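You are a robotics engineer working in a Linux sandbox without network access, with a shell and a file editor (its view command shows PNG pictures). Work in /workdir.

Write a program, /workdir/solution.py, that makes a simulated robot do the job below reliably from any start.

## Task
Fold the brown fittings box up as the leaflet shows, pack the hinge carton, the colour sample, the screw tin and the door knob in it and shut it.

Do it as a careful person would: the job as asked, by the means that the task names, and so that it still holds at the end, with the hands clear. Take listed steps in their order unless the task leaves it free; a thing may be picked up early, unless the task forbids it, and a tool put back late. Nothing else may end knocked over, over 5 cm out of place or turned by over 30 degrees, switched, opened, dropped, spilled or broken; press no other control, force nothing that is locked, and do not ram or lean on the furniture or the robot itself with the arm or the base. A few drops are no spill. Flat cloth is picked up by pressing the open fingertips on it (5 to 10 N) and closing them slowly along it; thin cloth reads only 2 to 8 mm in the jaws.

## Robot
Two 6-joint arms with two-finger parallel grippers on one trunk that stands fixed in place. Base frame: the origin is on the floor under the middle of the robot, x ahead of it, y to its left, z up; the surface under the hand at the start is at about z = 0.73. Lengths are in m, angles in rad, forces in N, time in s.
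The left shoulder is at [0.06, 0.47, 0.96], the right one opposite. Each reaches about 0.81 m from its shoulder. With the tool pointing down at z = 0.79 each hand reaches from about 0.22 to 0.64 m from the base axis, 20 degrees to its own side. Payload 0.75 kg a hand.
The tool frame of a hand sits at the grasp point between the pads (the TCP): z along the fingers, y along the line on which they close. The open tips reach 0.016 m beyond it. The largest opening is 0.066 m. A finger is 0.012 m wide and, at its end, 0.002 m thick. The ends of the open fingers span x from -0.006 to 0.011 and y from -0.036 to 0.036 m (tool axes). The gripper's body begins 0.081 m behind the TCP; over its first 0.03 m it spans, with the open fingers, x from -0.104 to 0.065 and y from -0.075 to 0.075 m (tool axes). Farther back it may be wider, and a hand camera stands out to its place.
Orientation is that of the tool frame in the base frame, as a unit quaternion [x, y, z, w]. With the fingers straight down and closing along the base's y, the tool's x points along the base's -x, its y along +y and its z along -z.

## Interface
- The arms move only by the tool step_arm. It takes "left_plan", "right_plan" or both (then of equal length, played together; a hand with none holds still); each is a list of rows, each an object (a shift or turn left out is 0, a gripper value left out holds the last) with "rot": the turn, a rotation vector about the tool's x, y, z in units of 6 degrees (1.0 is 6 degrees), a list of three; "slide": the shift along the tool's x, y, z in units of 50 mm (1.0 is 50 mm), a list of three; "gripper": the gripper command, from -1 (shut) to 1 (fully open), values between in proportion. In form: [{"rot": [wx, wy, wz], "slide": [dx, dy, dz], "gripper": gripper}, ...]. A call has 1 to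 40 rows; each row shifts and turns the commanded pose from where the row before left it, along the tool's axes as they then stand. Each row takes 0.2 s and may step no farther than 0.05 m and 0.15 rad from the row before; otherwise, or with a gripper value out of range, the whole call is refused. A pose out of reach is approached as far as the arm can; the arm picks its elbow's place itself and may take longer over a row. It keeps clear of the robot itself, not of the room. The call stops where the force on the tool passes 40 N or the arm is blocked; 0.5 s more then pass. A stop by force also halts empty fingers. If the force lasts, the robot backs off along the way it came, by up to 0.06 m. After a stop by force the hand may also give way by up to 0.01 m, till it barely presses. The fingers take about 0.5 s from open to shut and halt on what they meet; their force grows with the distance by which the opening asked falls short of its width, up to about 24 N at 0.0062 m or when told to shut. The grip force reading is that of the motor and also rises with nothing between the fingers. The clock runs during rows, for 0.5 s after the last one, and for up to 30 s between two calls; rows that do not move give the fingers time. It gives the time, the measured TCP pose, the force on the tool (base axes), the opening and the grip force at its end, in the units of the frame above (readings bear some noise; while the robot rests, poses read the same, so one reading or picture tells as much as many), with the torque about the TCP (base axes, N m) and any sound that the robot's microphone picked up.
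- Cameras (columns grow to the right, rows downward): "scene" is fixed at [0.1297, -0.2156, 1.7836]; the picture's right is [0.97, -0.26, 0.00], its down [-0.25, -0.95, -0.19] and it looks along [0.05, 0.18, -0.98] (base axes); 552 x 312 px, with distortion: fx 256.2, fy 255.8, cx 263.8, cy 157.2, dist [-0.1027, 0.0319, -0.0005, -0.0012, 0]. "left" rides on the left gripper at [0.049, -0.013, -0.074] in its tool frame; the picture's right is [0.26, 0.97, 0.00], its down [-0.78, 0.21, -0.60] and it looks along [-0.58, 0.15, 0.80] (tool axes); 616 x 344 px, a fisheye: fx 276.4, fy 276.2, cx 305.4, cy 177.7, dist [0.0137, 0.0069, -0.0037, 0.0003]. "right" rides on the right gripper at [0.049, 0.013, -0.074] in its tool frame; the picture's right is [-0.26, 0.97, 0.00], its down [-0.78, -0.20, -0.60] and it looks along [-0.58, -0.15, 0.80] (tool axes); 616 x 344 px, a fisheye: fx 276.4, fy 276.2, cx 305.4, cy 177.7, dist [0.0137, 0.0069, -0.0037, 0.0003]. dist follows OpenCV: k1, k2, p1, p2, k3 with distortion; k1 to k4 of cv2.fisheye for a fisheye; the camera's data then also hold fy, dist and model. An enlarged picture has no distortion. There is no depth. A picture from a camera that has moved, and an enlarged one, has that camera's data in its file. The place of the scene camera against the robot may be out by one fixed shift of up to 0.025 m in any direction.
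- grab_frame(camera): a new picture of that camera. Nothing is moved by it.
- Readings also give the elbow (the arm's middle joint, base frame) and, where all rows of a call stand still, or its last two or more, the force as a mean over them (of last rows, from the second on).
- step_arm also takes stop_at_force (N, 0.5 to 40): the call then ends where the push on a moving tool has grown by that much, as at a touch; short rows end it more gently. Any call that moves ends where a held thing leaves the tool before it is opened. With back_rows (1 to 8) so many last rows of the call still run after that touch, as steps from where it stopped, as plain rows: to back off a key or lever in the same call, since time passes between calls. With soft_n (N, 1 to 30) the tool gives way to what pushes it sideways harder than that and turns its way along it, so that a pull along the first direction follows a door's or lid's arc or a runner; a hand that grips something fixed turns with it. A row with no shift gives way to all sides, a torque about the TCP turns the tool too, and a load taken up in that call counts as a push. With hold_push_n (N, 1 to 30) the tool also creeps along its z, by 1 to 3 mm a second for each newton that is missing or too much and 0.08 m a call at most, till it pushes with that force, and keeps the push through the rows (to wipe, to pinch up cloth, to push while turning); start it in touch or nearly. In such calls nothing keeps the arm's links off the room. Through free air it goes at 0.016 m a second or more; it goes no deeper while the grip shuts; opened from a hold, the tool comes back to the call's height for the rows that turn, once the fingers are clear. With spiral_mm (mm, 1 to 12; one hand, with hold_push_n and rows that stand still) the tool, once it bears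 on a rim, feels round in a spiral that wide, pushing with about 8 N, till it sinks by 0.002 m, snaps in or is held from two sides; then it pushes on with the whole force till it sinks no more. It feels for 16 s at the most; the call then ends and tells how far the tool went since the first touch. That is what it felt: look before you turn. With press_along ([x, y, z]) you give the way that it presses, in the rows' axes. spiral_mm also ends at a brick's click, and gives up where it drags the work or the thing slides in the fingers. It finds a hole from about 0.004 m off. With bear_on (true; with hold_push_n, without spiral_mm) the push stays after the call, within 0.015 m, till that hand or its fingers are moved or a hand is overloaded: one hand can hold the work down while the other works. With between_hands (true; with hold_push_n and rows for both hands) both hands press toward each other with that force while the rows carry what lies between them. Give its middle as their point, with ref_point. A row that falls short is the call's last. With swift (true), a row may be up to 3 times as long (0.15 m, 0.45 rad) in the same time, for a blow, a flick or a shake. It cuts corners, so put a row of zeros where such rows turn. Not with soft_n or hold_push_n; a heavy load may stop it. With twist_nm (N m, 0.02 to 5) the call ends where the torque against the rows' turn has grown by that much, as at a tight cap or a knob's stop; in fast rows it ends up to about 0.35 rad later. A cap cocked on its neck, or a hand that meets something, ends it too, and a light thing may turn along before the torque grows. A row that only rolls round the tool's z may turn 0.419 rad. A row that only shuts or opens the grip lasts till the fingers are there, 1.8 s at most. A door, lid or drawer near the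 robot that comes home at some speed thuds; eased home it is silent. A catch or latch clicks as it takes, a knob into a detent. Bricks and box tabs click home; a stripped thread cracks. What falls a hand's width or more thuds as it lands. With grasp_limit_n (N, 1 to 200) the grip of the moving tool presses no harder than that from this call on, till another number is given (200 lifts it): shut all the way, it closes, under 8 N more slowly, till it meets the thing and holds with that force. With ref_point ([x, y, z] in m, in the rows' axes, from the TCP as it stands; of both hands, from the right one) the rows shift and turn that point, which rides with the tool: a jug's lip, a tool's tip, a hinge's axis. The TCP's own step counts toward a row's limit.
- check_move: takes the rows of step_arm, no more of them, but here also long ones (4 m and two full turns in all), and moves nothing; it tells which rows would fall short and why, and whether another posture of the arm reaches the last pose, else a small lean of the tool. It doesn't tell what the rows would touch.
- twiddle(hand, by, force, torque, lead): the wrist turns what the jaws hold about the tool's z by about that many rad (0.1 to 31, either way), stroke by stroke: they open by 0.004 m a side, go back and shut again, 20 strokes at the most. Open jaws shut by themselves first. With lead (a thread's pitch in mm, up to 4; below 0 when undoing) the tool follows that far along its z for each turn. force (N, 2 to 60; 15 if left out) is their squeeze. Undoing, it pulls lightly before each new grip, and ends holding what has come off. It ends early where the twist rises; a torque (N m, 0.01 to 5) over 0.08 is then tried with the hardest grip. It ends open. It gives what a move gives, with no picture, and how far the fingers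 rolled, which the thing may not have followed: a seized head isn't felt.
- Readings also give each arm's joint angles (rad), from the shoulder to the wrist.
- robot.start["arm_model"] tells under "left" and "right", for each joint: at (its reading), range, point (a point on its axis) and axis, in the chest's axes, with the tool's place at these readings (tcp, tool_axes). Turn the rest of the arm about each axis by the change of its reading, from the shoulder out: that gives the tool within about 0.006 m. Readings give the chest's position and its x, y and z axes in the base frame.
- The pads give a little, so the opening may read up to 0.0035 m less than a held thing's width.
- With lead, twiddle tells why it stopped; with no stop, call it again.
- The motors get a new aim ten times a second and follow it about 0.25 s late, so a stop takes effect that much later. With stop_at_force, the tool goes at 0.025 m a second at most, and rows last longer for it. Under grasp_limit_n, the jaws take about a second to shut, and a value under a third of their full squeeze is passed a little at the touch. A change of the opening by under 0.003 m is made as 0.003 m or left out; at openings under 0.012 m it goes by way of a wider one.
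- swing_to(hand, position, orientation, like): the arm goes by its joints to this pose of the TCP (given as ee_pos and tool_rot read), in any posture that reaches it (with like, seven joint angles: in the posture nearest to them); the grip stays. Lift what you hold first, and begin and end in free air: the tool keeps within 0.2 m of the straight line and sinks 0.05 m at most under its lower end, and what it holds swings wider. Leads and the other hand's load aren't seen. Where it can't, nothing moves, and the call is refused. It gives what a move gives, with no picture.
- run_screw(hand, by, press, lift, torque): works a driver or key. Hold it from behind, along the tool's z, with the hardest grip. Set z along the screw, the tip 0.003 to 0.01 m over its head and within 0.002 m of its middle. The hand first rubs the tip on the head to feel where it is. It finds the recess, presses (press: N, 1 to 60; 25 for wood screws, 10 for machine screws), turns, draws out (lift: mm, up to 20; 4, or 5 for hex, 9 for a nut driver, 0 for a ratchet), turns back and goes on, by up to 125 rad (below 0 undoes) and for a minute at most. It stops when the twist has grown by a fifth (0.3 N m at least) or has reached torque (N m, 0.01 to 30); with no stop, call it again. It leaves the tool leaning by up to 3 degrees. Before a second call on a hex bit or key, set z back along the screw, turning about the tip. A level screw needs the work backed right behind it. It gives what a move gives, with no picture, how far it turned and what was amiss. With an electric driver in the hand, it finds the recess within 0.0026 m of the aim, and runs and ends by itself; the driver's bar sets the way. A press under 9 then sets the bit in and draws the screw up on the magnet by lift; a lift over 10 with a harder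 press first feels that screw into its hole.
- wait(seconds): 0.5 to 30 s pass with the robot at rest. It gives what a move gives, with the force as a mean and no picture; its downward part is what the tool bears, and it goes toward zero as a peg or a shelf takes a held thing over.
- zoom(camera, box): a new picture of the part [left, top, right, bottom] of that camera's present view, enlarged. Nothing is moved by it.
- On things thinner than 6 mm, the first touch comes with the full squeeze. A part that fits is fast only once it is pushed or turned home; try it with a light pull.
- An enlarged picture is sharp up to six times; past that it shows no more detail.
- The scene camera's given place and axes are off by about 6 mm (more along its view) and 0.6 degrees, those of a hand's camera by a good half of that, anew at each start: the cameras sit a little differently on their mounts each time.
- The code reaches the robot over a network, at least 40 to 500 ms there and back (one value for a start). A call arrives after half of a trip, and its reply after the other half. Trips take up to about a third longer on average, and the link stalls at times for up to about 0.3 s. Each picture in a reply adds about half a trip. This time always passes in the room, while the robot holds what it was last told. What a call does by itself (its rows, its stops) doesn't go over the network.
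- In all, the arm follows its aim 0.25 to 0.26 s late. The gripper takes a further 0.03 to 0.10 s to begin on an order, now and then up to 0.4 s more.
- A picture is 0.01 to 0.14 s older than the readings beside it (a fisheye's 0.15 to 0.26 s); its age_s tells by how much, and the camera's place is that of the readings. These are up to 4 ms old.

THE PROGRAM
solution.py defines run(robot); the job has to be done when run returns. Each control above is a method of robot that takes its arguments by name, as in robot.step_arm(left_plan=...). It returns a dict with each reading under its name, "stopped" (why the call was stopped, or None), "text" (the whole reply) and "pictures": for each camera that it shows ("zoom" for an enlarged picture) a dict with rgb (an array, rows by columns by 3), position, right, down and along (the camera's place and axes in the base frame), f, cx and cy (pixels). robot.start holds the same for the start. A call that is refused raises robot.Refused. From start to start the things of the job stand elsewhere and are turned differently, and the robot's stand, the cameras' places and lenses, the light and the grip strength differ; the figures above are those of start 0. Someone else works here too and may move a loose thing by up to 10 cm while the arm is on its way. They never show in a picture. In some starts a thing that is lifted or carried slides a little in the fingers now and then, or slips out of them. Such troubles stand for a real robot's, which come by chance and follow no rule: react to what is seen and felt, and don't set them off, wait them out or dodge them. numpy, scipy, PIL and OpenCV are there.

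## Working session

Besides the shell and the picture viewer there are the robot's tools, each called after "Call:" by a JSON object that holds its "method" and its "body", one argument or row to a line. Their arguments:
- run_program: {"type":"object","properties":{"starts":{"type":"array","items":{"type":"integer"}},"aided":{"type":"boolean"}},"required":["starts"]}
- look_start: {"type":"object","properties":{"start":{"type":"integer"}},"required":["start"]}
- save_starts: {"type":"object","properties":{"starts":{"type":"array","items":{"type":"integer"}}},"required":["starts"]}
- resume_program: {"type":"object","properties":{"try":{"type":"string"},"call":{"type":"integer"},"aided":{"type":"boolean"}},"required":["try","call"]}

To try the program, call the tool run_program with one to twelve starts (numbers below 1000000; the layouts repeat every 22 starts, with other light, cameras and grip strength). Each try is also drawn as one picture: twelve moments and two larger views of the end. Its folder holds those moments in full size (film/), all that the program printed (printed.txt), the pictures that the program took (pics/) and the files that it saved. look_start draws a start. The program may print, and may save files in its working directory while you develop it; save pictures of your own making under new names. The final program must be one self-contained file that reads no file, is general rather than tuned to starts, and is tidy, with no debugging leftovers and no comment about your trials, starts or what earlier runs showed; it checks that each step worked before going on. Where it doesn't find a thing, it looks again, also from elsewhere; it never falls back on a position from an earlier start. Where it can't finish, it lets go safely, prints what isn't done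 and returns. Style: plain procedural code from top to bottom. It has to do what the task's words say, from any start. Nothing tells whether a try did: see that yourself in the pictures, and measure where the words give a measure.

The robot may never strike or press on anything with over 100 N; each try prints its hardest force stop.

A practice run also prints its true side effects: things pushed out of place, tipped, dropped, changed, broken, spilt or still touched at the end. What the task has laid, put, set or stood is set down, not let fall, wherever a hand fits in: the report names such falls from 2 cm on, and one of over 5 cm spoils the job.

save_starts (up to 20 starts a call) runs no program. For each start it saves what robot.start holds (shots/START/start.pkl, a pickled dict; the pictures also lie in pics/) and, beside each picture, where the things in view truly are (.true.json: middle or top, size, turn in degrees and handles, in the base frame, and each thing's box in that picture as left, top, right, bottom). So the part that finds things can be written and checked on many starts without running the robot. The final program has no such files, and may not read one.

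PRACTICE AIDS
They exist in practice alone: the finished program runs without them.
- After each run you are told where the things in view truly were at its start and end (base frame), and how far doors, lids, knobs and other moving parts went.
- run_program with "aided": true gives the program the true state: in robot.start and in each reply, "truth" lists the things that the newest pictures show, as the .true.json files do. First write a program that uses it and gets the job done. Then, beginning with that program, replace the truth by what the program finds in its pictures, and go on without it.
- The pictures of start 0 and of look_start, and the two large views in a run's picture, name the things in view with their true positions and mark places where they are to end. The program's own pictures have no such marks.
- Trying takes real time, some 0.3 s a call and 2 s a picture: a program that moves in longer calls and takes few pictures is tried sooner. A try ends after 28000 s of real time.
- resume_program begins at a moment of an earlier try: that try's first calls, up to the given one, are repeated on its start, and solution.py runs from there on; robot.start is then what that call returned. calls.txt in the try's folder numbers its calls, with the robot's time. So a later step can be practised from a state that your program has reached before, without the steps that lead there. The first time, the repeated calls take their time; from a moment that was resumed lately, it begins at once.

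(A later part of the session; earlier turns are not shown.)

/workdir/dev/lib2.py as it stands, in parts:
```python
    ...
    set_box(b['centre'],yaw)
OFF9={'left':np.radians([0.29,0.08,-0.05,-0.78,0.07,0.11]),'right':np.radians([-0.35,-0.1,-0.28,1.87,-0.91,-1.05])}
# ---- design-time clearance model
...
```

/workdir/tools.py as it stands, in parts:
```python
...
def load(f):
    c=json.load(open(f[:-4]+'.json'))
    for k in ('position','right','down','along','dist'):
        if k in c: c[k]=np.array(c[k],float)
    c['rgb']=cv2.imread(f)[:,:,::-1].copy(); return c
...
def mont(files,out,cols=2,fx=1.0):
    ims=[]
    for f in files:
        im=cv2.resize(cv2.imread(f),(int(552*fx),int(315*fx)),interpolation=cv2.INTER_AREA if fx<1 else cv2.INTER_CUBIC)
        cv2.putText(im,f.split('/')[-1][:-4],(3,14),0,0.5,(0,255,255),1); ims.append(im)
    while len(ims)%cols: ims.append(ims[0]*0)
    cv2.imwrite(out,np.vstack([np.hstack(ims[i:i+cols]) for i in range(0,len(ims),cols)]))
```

```bash
cd /workdir && sed -n 4p dev/vis0.py; sed -i 's/np.radians(\[0.29/np.radians([0.29/' dev/lib2.py; python3 dev/an2.py | grep -A1 -E ' off [0-9]'; python3 - <<'E'
import pickle,numpy as np
from scipy.spatial.transform import Rotation as Rot
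np.set_printoptions(precision=4,suppress=True,linewidth=200)
for k in (0,3,9,17):
    s=pickle.load(open(f'shots/{k}/start.pkl','rb'))
    for h in ('left','right'):
        c=s['pictures'][h]; R=Rot.from_quat(s[h+'_tool_rot']).as_matrix()
        print(k,h,R.T@(c['position']-s[h+'_ee_pos']),R.T@c['along'],R.T@c['right'],c['f'],c['cx'],c['cy'],c['dist'])
    print(s['chest position'],s['chest axes'])
E
```

```text
HALF=np.array([(0,-193.5),(34,-193.5),(35,-196.5),(65,-196.5),(66,-193.5),(86,-193.5),(89,-144.4),(89,-138.5),(94.5,-138.5),(94.5,-143.5),(130.5,-143.5),(140.5,-125),(140.5,-83.3),(142.5,-83.3),(142.5,83.3),(140.5,83.3),(140.5,122),(130.5,140.5),(94.5,140.5),(94.5,137.6),(87,137.6),(87,143.5),(100,148),(112,161),(122,176),(129.5,190),(129.5,276),(87,293),(87,300.6),(82,300.6),(70.5,342),(0,342)])/1000
005_start9 left off 22 res mm [0.4  0.64 0.6 ] deg [0.11 0.14 0.07]
    off [ 0.29  0.08 -0.05 -0.78  0.07  0.11] mount [3.84 2.26 0.56] [ 0.07 -0.32 -0.01] sag []
--
005_start9 right off 20 res mm [0.84 0.98 0.94] deg [0.16 0.17 0.11]
    off [-0.35 -0.1  -0.28  1.87 -0.91 -1.05] mount [ 0.65 -0.23 -3.75] [-0.   -0.24 -0.19] sag []
--
005_start17 left off 22 res mm [1.31 2.21 1.66] deg [0.21 0.32 0.74]
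    off [-1.21  0.15 -0.64  2.92  1.36  4.76] mount [-1.06 -1.1  -0.71] [ 0.27 -0.4  -0.77] sag []
--
005_start17 right off 21 res mm [0.88 0.76 0.81] deg [0.14 0.2  0.11]
    off [ 0.16  0.12 -0.45 -0.41  0.92  0.95] mount [-3.98 -1.92  6.1 ] [-0.14 -0.24  0.16] sag []
0 left [ 0.0479 -0.0126 -0.0736] [-0.5755  0.154   0.8031] [ 0.2563  0.9666 -0.0019] 276.4 305.4 177.7 [ 0.0137  0.0069 -0.0037  0.0003]
0 right [ 0.0485  0.0144 -0.0742] [-0.575  -0.1519  0.804 ] [-0.256   0.9667 -0.0005] 276.4 305.4 177.7 [ 0.0137  0.0069 -0.0037  0.0003]
[0.0, 0.0002, 0.9599] [[1.0, 0.0, 0.0], [0.0, 1.0, 0.0], [0.0, 0.0, 1.0]]
3 left [ 0.0485 -0.0129 -0.0737] [-0.5752  0.1533  0.8035] [ 0.2558  0.9668 -0.0012] 276.4 305.4 177.7 [ 0.0137  0.0069 -0.0037  0.0003]
3 right [ 0.0488  0.0142 -0.0739] [-0.5747 -0.1535  0.8038] [-0.2567  0.9665  0.0012] 276.4 305.4 177.7 [ 0.0137  0.0069 -0.0037  0.0003]
[-0.0, -0.0001, 0.9601] [[1.0, 0.0, 0.0], [0.0, 1.0, 0.0], [0.0, 0.0, 1.0]]
9 left [ 0.0486 -0.0128 -0.0736] [-0.5749  0.1542  0.8035] [ 0.2572  0.9664 -0.0014] 276.4 305.4 177.7 [ 0.0137  0.0069 -0.0037  0.0003]
9 right [ 0.0497  0.0129 -0.0739] [-0.5753 -0.1532  0.8036] [-0.257   0.9665  0.0003] 276.4 305.4 177.7 [ 0.0137  0.0069 -0.0037  0.0003]
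[-0.0, 0.0001, 0.9602] [[1.0, 0.0, 0.0], [0.0, 1.0, 0.0], [0.0, 0.0, 1.0]]
17 left [ 0.0486 -0.0126 -0.0738] [-0.5768  0.1503  0.803 ] [0.2544 0.9671 0.0017] 276.4 305.4 177.7 [ 0.0137  0.0069 -0.0037  0.0003]
17 right [ 0.049   0.0119 -0.0742] [-0.5758 -0.1547  0.8028] [-0.2572  0.9664  0.0017] 276.4 305.4 177.7 [ 0.0137  0.0069 -0.0037  0.0003]
[-0.0001, -0.0001, 0.9599] [[1.0, 0.0, 0.0], [0.0, 1.0, 0.0], [0.0, 0.0, 1.0]]
```

```bash
cd /workdir && for r in 047 048 049; do echo "--- $r"; grep -v -e settle runs/${r}_start9/log.txt | sed -E 's/ (lbe|rbe|ls|rs)=-?[0-9.]+//g; s/rot \[[^]]*\]//; s/box \[[^]]*\] [-0-9.]+ //' | paste - - - | tr -s ' \t' ' ' | cut -c1-210 | head -18; done; python3 - <<'E'
import json,glob
print(sorted({t['foot_top_z'][0] for f in glob.glob('/workdir/shots/*/pics/000_scene.true.json') for t in json.load(open(f))['things'] if t['name'] in('screw tin','hinge carton')}))
E
```

```text
--- 047
#308 0 fw=50.8 iw=36.9 lfe=89.0 rfe=89.2 wt=55.1 w 40.2 f 0 a l tip [-3. 79. 49.4] err [-3. -2.5 -0.1] F [-4. 3. 2.] w 40.2
#311 a 0 fw=66.4 iw=37.0 lfe=89.0 rfe=89.2 wt=55.4 w 45.6 f 0 b l tip [-1.1 67.1 38.8] err [-1.1 -3.4 1.3] F [-3. 3. 0.] w 45.6
#313 b 0 fw=70.3 iw=44.4 lfe=88.6 rfe=89.1 wt=69.8 !! ['stopped in row 4 (left hand): the held thing left the tool; the commanded pose is now the measured one'] !! ['stopped in row 6 (left hand): the held thing
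 w 34.0 f 1 c l tip [-0.2 70.5 18.4] err [-0.2 -1.3 -0.1] F [ 1. -2. 3.] w 34.0 #317 c 0 fw=87.0 iw=75.7 lfe=89.5 rfe=89.5 wt=72.7
 w 20.5 f 2 d l tip [-2. 75.7 23.2] err [-2. -2.5 0.2] F [ 5. -6. -4.] w 20.5 #319 d 2 bw=1.7 fw=88.5 iw=85.8 lfe=89.5 rfe=89.6 wt=77.4
 w 16.2 f 21 e l tip [-2.5 83.9 24.2] err [-2.5 0.9 1.2] F [ 3. -3. 0.] w 16.2 #321 e 2 bw=1.7 fw=88.8 iw=90.4 lfe=89.6 lid=0.6 rfe=89.6 wt=78.2
 w 15.4 f 20 e l tip [ 0.6 84.1 22.7] err [0.6 0.6 2.7] F [-5. 4. 2.] w 15.4 #323 e 1 bw=1.4 fw=88.9 iw=91.4 lfe=89.6 rfe=89.6 wt=77.5
 w 8.4 f 19 f l tip [-1. 87.3 17.6] err [-1. 3.8 -2.4] F [-1. 1. 11.] w 8.4 #325 f 0 fw=90.0 iw=109.4 lfe=89.6 rfe=89.6 wt=70.7
 w 12.7 f 1 light l tip [-1. 85.9 18.4] err [-1. 2.4 -1.6] F [-4. 4. -0.] w 12.7 #327 light 0 fw=89.5 iw=104.5 lfe=89.6 rfe=89.6 wt=70.3
 w 39.7 f 0 open l tip [ -0.2 84.4 109.3] err [-0.2 0.9 -0.7] F [-0. -0. -3.] w 39.7 #330 open 0 fw=51.3 iw=58.7 lfe=88.6 rfe=89.4 wt=54.7
MARK rolled call 330 
--- 048
#331 0 fw=51.3 iw=58.7 wt=54.7 w 39.7 f 0 a l tip [33.9 80.7 50.4] err [-1.1 -0.8 0.9] F [-5. 3. 2.] w 39.7
#334 a 0 fw=51.4 iw=58.6 wt=54.7 w 45.1 f 2 b l tip [37. 71.1 41.3] err [2. 0.6 3.8] F [-3. 3. 7.] w 45.1
#336 b 0 fw=52.8 iw=61.9 wt=58.8 w 39.2 f 1 c l tip [46.4 57.8 51.4] err [ 11.4 -11.5 40.4] F [-14. 12. 32.] w 39.2
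#338 c 0 fw=58.0 iw=78.9 wt=42.3 w 21.3 f 4 d l tip [48.5 65. 50.9] err [ 13.5 -13.3 38.4] F [ 5. -4. 20.] w 21.3
#340 d 0 fw=53.7 iw=58.5 wt=61.7 w 0.0 f 25 e l tip [36.7 81.6 17.1] err [ 1.7 -1.9 5.1] F [-3. 3. 3.] w 0.0
#342 e 0 iw=85.0 lfe=86.8 rfe=87.8 wt=76.7 w 0.0 f 25 f l tip [33.9 82.9 8.5] err [-1.1 -0.6 -3.5] F [ 4. -3. 9.] w 0.0
#344 f 0 iw=101.0 rfe=88.2 wt=83.3 w 0.0 f 24 light l tip [32. 84.2 8.9] err [-3. 0.7 -3.1] F [-4. 2. 5.] w 0.0
#346 light 0 iw=100.1 rfe=88.3 wt=83.3 MARK top call 351 top r tip [-61.8 77.8 48.4] err [-1.8 -6.2 -9.6] F [1. 1. 3.] w 0.0
 w 0.0 f 25 p5 l tip [32.9 83.5 9.9] err [-2.1 0. -2.1] F [-2. 1. 5.] w 0.0 #353 p5 0 iw=99.9 wt=83.3
top r tip [-63.2 73.4 38.2] err [ -3.2 -10.6 -19.8] F [-1. -1. 6.] w 0.0 w 0.0 f 25 p10 l tip [32.6 83.8 8.8] err [-2.4 0.3 -3.2] F [-3. 2. 4.] w 0.0
#355 p10 0 iw=99.9 wt=83.4 top r tip [-63.4 73.8 38.4] err [ -3.4 -10.2 -19.6] F [1. 4. 7.] w 0.0 w 0.0 f 25
p16 l tip [32.6 83.8 8.8] err [-2.4 0.3 -3.2] F [-2. 1. 6.] w 0.0 #357 p16 0 iw=99.9 wt=83.4 top r tip [-61.8 72.8 39. ] err [ -1.8 -11.2 -19. ] F [ 1. 5. 14.] w 0.0
 w 0.0 f 25 p22 l tip [32.6 83.8 8.8] err [-2.4 0.3 -3.2] F [-3. 2. 4.] w 0.0 #359 p22 0 iw=99.9 lfe=88.3 wt=83.5
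top r tip [-61.5 71.9 38.6] err [ -1.5 -12.1 -19.4] F [ 2. 3. 19.] w 0.0 w 0.0 f 25 p28 l tip [32.2 84. 8.9] err [-2.8 0.5 -3.1] F [-2. 0. 4.] w 0.0
#361 p28 0 iw=99.9 lfe=88.3 wt=83.6 w 40.0 f 0 open l tip [ 32.6 84.5 110.3] err [-2.4 1. 0.3] F [ 1. -1. -4.] w 40.0
#365 open 0 fw=12.6 iw=58.9 lfe=90.5 rfe=90.3 wt=54.9 MARK rolled call 365 
--- 049
#291 0 fw=29.0 iw=5.1 lfe=90.0 rfe=90.3 wt=38.9 w 40.5 f 0 a l tip [36.8 84.8 49.4] err [ 1.8 3.3 -0.1] F [-6. 4. 4.] w 40.5
#294 a 0 fw=84.9 iw=7.4 lfe=90.0 rfe=90.3 wt=57.9 w 44.6 f 0 b l tip [39.3 74.7 39.8] err [4.3 4.2 2.3] F [-6. 5. 5.] w 44.6
#296 b 0 fw=90.5 iw=11.3 lfe=90.1 rfe=90.3 wt=83.0 w 38.6 f 0 c l tip [38.5 68.3 21.7] err [ 3.5 -0.9 5.2] F [-4. 3. 6.] w 38.6
#298 c 0 fw=90.5 iw=36.3 lfe=90.0 rfe=90.0 wt=98.2 w 47.3 f 2 c l tip [35.7 64.1 12.7] err [ 0.7 -1.2 2.2] F [-8. 6. 4.] w 47.3
#300 c 0 fw=90.4 iw=35.4 lfe=89.9 rfe=89.9 wt=97.5 w 23.2 f 15 d l tip [36.9 75.9 13. ] err [ 1.9 -2.4 0.5] F [13. -9. -4.] w 23.2
#302 d 1 bw=0.5 fw=88.8 iw=64.0 lfe=89.5 rfe=89.5 wt=95.9 w 18.4 f 23 e l tip [36.6 77.9 15.5] err [ 1.6 -5.6 3.5] F [-5. 3. 3.] w 18.4
#304 e 1 bw=1.1 fw=88.7 iw=84.8 lfe=89.5 rfe=89.5 wt=81.8 w 8.4 f 19 f l tip [35.5 83.1 11. ] err [ 0.5 -0.4 -1. ] F [-4. 2. 16.] w 8.4
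#306 f 0 fw=89.8 iw=105.4 lfe=89.6 rfe=89.6 wt=74.9 w 8.4 f 18 light l tip [36.1 82.7 11.4] err [ 1.1 -0.8 -0.6] F [ 7. -6. 11.] w 8.4
#308 light 0 fw=89.8 iw=103.9 lfe=89.6 rfe=89.6 wt=76.4 MARK top call 311 top r tip [-58.6 85.2 56.6] err [ 1.4 1.2 -1.4] F [1. 2. 6.] w 0.0
 w 8.4 f 18 p5 l tip [35.8 82.9 11.2] err [ 0.8 -0.6 -0.8] F [ 5. -3. 9.] w 8.4 #313 p5 0 fw=89.7 iw=102.4 lfe=89.6 rfe=89.6 wt=77.9
top r tip [-58.4 84.4 54.9] err [ 1.6 0.4 -3.1] F [-1. 1. 12.] w 0.0 w 8.4 f 18 p10 l tip [35.5 83.2 10.6] err [ 0.5 -0.3 -1.4] F [ 5. -3. 7.] w 8.4
#315 p10 0 fw=89.7 iw=100.4 lfe=89.6 rfe=89.6 wt=80.0 !! ['heard: click, click'] top r tip [-59.3 83. 55. ] err [ 0.7 -1. -3. ] F [ 2. 6. 14.] w 0.0
 w 8.4 f 19 p16 l tip [35.8 82.9 10.6] err [ 0.8 -0.6 -1.4] F [ 4. -3. 7.] w 8.4 #317 p16 0 fw=90.3 iw=100.1 lfe=89.8 rfe=89.8 wt=80.3
top r tip [-58.8 81.7 53.9] err [ 1.2 -2.3 -4.1] F [ 1. 3. 20.] w 0.0 w 8.4 f 18 p22 l tip [35.8 82.9 10.6] err [ 0.8 -0.6 -1.4] F [ 4. -3. 8.] w 8.4
#319 p22 0 fw=90.5 iw=99.0 lfe=90.0 rfe=90.0 wt=81.5 top r tip [-58.9 81.4 53.9] err [ 1.1 -2.6 -4.1] F [ 2. 3. 26.] w 0.0 w 8.4 f 18
p28 l tip [36. 82.8 10. ] err [ 1. -0.7 -2. ] F [ 5. -2. 6.] w 8.4 #321 p28 0 fw=90.5 iw=94.7 lfe=90.0 rfe=90.0 wt=85.8 w 39.4 f 0
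open l tip [ 32.8 83.2 107.7] err [-2.2 -0.3 -2.3] F [ 2. -0. -3.] w 39.4 #325 open 0 fw=89.5 iw=93.1 lfe=89.6 rfe=89.6 wt=86.0 MARK rolled call 325
[0.73]
```

```bash
cd /workdir && python3 - <<'E'
import pickle,numpy as np,cv2,json
from tools import project
for k in range(0,24):
    s=pickle.load(open(f'shots/{k}/start.pkl','rb')); row=[]
    for cam in ('scene','left','right'):
        f=cv2.GaussianBlur(s['pictures'][cam]['rgb'].astype(np.float32),(0,0),1.0)
        r=(f[...,0]-f[...,1])/(f[...,0]+f[...,1]+8); b=(f[...,1]-f[...,2])/(f[...,1]+f[...,2]+8); l=f.mean(2)
        t=(r<-0.03)&(l>50); c=(r>0.07)&(l>50)&(r<0.25); d=(l<50)&(l>15)
        row.append('T%5.2f %5.2f %3d C%5.2f %5.2f %3d D%5.2f'%(np.median(r[t]),np.median(b[t]),np.median(l[t]),np.median(r[c]),np.median(b[c]),np.median(l[c]),np.median(r[d])))
    print('%2d'%k,' | '.join(row))
E
python3 -c "
from tools import *
mont(['shots/%d/pics/000_scene.png'%k for k in range(22)],'view/a.png',4,0.85)"
```

```text
 0 T-0.04  0.09 134 C 0.11  0.16 108 D 0.01 | T-0.04  0.11 113 C 0.09  0.19 121 D 0.02 | T-0.04  0.09 130 C 0.09  0.17 144 D 0.03
 1 T-0.05  0.05 151 C 0.08  0.13 143 D-0.02 | T-0.06  0.05 139 C 0.08  0.15 130 D-0.03 | T-0.05  0.06 146 C 0.07  0.14 150 D-0.01
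 2 T-0.04  0.07 142 C 0.09  0.15 143 D 0.01 | T-0.05  0.07 171 C 0.07  0.15 163 D-0.01 | T-0.06  0.06 153 C 0.09  0.18 110 D-0.03
 3 T-0.05  0.06 166 C 0.09  0.13 150 D-0.02 | T-0.05  0.05 176 C 0.08  0.16 130 D-0.01 | T-0.05  0.05 153 C 0.09  0.15 130 D-0.01
 4 T-0.05  0.02 151 C 0.16  0.07 161 D-0.06 | T-0.04  0.05 153 C 0.08  0.12 170 D 0.00 | T-0.05  0.03 157 C 0.09  0.13 128 D-0.01
 5 T-0.04  0.05 178 C 0.09  0.13 141 D-0.01 | T-0.04  0.08 138 C 0.08  0.14 176 D 0.01 | T-0.05  0.04 165 C 0.08  0.12 144 D-0.00
 6 T-0.03  0.09 144 C 0.10  0.17 146 D 0.03 | T-0.04  0.08 130 C 0.08  0.16 134 D 0.00 | T-0.04  0.07 152 C 0.08  0.16 137 D 0.01
 7 T-0.04  0.04 115 C 0.08  0.11 132 D 0.00 | T-0.05  0.04 132 C 0.08  0.12 124 D-0.02 | T-0.04  0.04 178 C 0.07  0.12 161 D-0.00
 8 T-0.04  0.08 111 C 0.09  0.13 113 D 0.02 | T-0.04  0.08 132 C 0.09  0.15 153 D 0.01 | T-0.04  0.07 132 C 0.10  0.15 154 D 0.03
 9 T-0.04  0.07 127 C 0.08  0.15 135 D 0.00 | T-0.05  0.08 138 C 0.07  0.16 122 D-0.01 | T-0.03  0.08 144 C 0.09  0.17 136 D 0.03
10 T-0.04  0.07 125 C 0.09  0.14 131 D 0.02 | T-0.04  0.06 127 C 0.09  0.14 138 D 0.01 | T-0.04  0.04 138 C 0.08  0.12 141 D 0.00
11 T-0.07  0.03  60 C 0.12  0.16 123 D 0.04 | T-0.04  0.07 142 C 0.08  0.14 168 D 0.01 | T-0.04  0.05 149 C 0.10  0.14 165 D 0.04
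12 T-0.04  0.05 125 C 0.09  0.13 136 D 0.01 | T-0.04  0.07 113 C 0.09  0.14 138 D 0.01 | T-0.03  0.06 155 C 0.09  0.14 161 D 0.02
13 T-0.04  0.05 137 C 0.09  0.13 113 D-0.05 | T-0.03  0.08 101 C 0.11  0.15 129 D 0.03 | T-0.04  0.05 149 C 0.09  0.13 153 D 0.01
14 T-0.05  0.08 126 C 0.08  0.16 120 D-0.01 | T-0.05  0.09 128 C 0.07  0.16 135 D-0.01 | T-0.04  0.06 178 C 0.08  0.15 180 D 0.00
15 T-0.05  0.06 133 C 0.08  0.14 123 D-0.01 | T-0.06  0.05 131 C 0.09  0.16 102 D-0.02 | T-0.06  0.03 168 C 0.09  0.14 115 D-0.03
16 T-0.04  0.09 155 C 0.08  0.16 166 D-0.00 | T-0.05  0.06  75 C 0.10  0.17 174 D 0.03 | T-0.05  0.00 143 C 0.10  0.16 170 D 0.03
17 T-0.04  0.08 121 C 0.09  0.15 122 D 0.01 | T-0.04  0.08 148 C 0.09  0.16 167 D 0.02 | T-0.05  0.07 140 C 0.08  0.15 137 D 0.00
18 T-0.04  0.06 158 C 0.07  0.13 161 D-0.01 | T-0.05  0.07 106 C 0.07  0.14 123 D-0.01 | T-0.10 -0.10 126 C 0.11  0.16 144 D 0.05
19 T-0.05  0.04 154 C 0.08  0.11 146 D-0.03 | T-0.06  0.04 152 C 0.08  0.15 107 D-0.02 | T-0.04  0.04 152 C 0.08  0.12 152 D 0.00
20 T-0.04  0.06 121 C 0.09  0.13 123 D 0.01 | T-0.05  0.06 141 C 0.08  0.14 147 D-0.00 | T-0.03  0.06 123 C 0.09  0.14 124 D 0.02
21 T-0.05  0.06 129 C 0.09  0.15 107 D-0.03 | T-0.05  0.08 129 C 0.08  0.15 146 D 0.00 | T-0.04  0.07 141 C 0.08  0.16 138 D 0.01
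22 T-0.04  0.05 126 C 0.10  0.14 153 D 0.03 | T-0.03  0.08 133 C 0.10  0.16 140 D 0.02 | T-0.04  0.07 172 C 0.09  0.15 171 D 0.02
23 T-0.04  0.07 117 C 0.09  0.15 133 D 0.01 | T-0.04  0.09 104 C 0.10  0.15 131 D 0.03 | T-0.04  0.06 136 C 0.09  0.14 137 D 0.01
```

View /workdir/view/a.png

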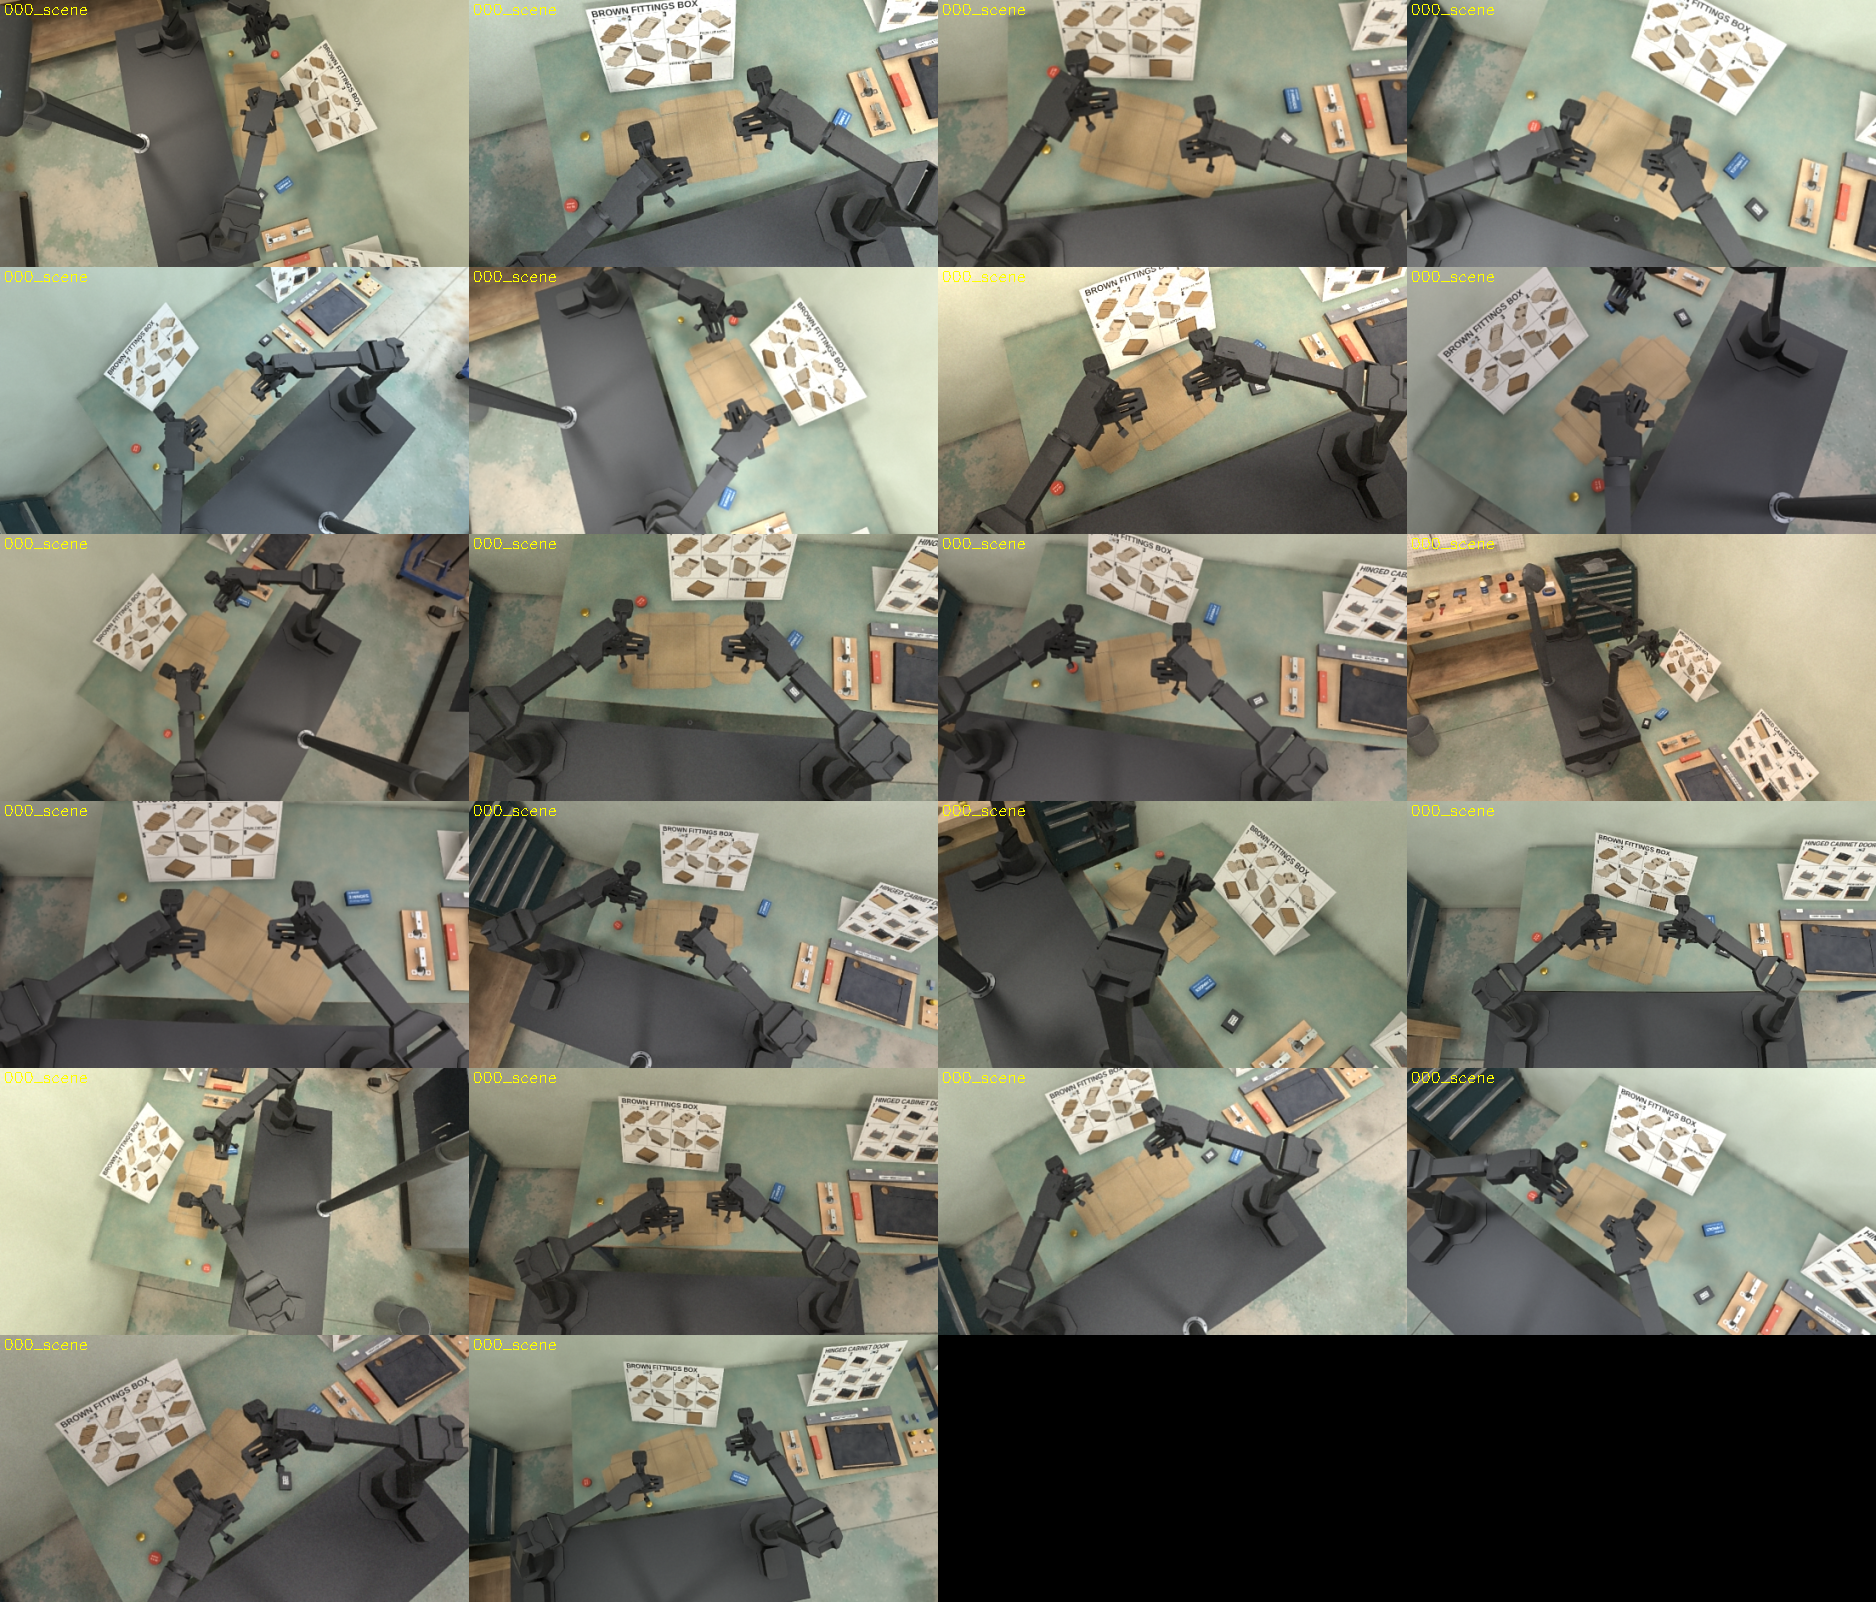

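```bash
cd /workdir; ls; ls dev runs | head -120; wc -l dev/*.py
```

```text
dev
lg.sh
m.py
mk.sh
pics
runs
shots
solution.py
start0
tools.py
view
dev:
005_start17.pkl
005_start9.pkl
an1.py
an2.py
an3.py
an4.py
an5.py
an6.py
an7.py
e1.py
e10.py
e11.py
e12.py
e13.py
e14.py
e2.py
e3.py
e4.py
e5.py
e6.py
e6b.py
e6c.py
e7.py
e8.py
e9.py
kin.py
lib0.py
lib1.py
lib2.py
ops.py
vis0.py

runs:
003_start1
004_start9
005_start17
005_start9
006_start9
007_start9
008_start9
009_start9
010_start9
011_start9
012_start9
013_start9
014_start9
015_start9
016_start9
017_start9
018_start9
019_start9
020_start9
021_start9
022_start17
022_start9
023_start9
024_start9
025_start9
026_start9
027_start9
028_start9
029_start9
030_start9
031_start9
032_start9
033_start9
034_start9
035_start9
036_start9
037_start9
038_start9
039_start9
040_start9
041_start9
042_start9
043_start9
044_start9
045_start9
046_start9
047_start9
048_start9
049_start9
050_start9
051_start9
052_start9
053_start9
054_start9
055_start9
   14 dev/an1.py
   35 dev/an2.py
   18 dev/an3.py
   32 dev/an4.py
   24 dev/an5.py
   16 dev/an6.py
   27 dev/an7.py
   21 dev/e1.py
   13 dev/e10.py
   19 dev/e11.py
    4 dev/e12.py
    9 dev/e13.py
    3 dev/e14.py
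   22 dev/e2.py
   14 dev/e3.py
   26 dev/e4.py
   19 dev/e5.py
   21 dev/e6.py
   24 dev/e6b.py
   23 dev/e6c.py
   11 dev/e7.py
   22 dev/e8.py
   25 dev/e9.py
   24 dev/kin.py
   64 dev/lib0.py
   89 dev/lib1.py
  182 dev/lib2.py
  204 dev/ops.py
   49 dev/vis0.py
 1054 total
```

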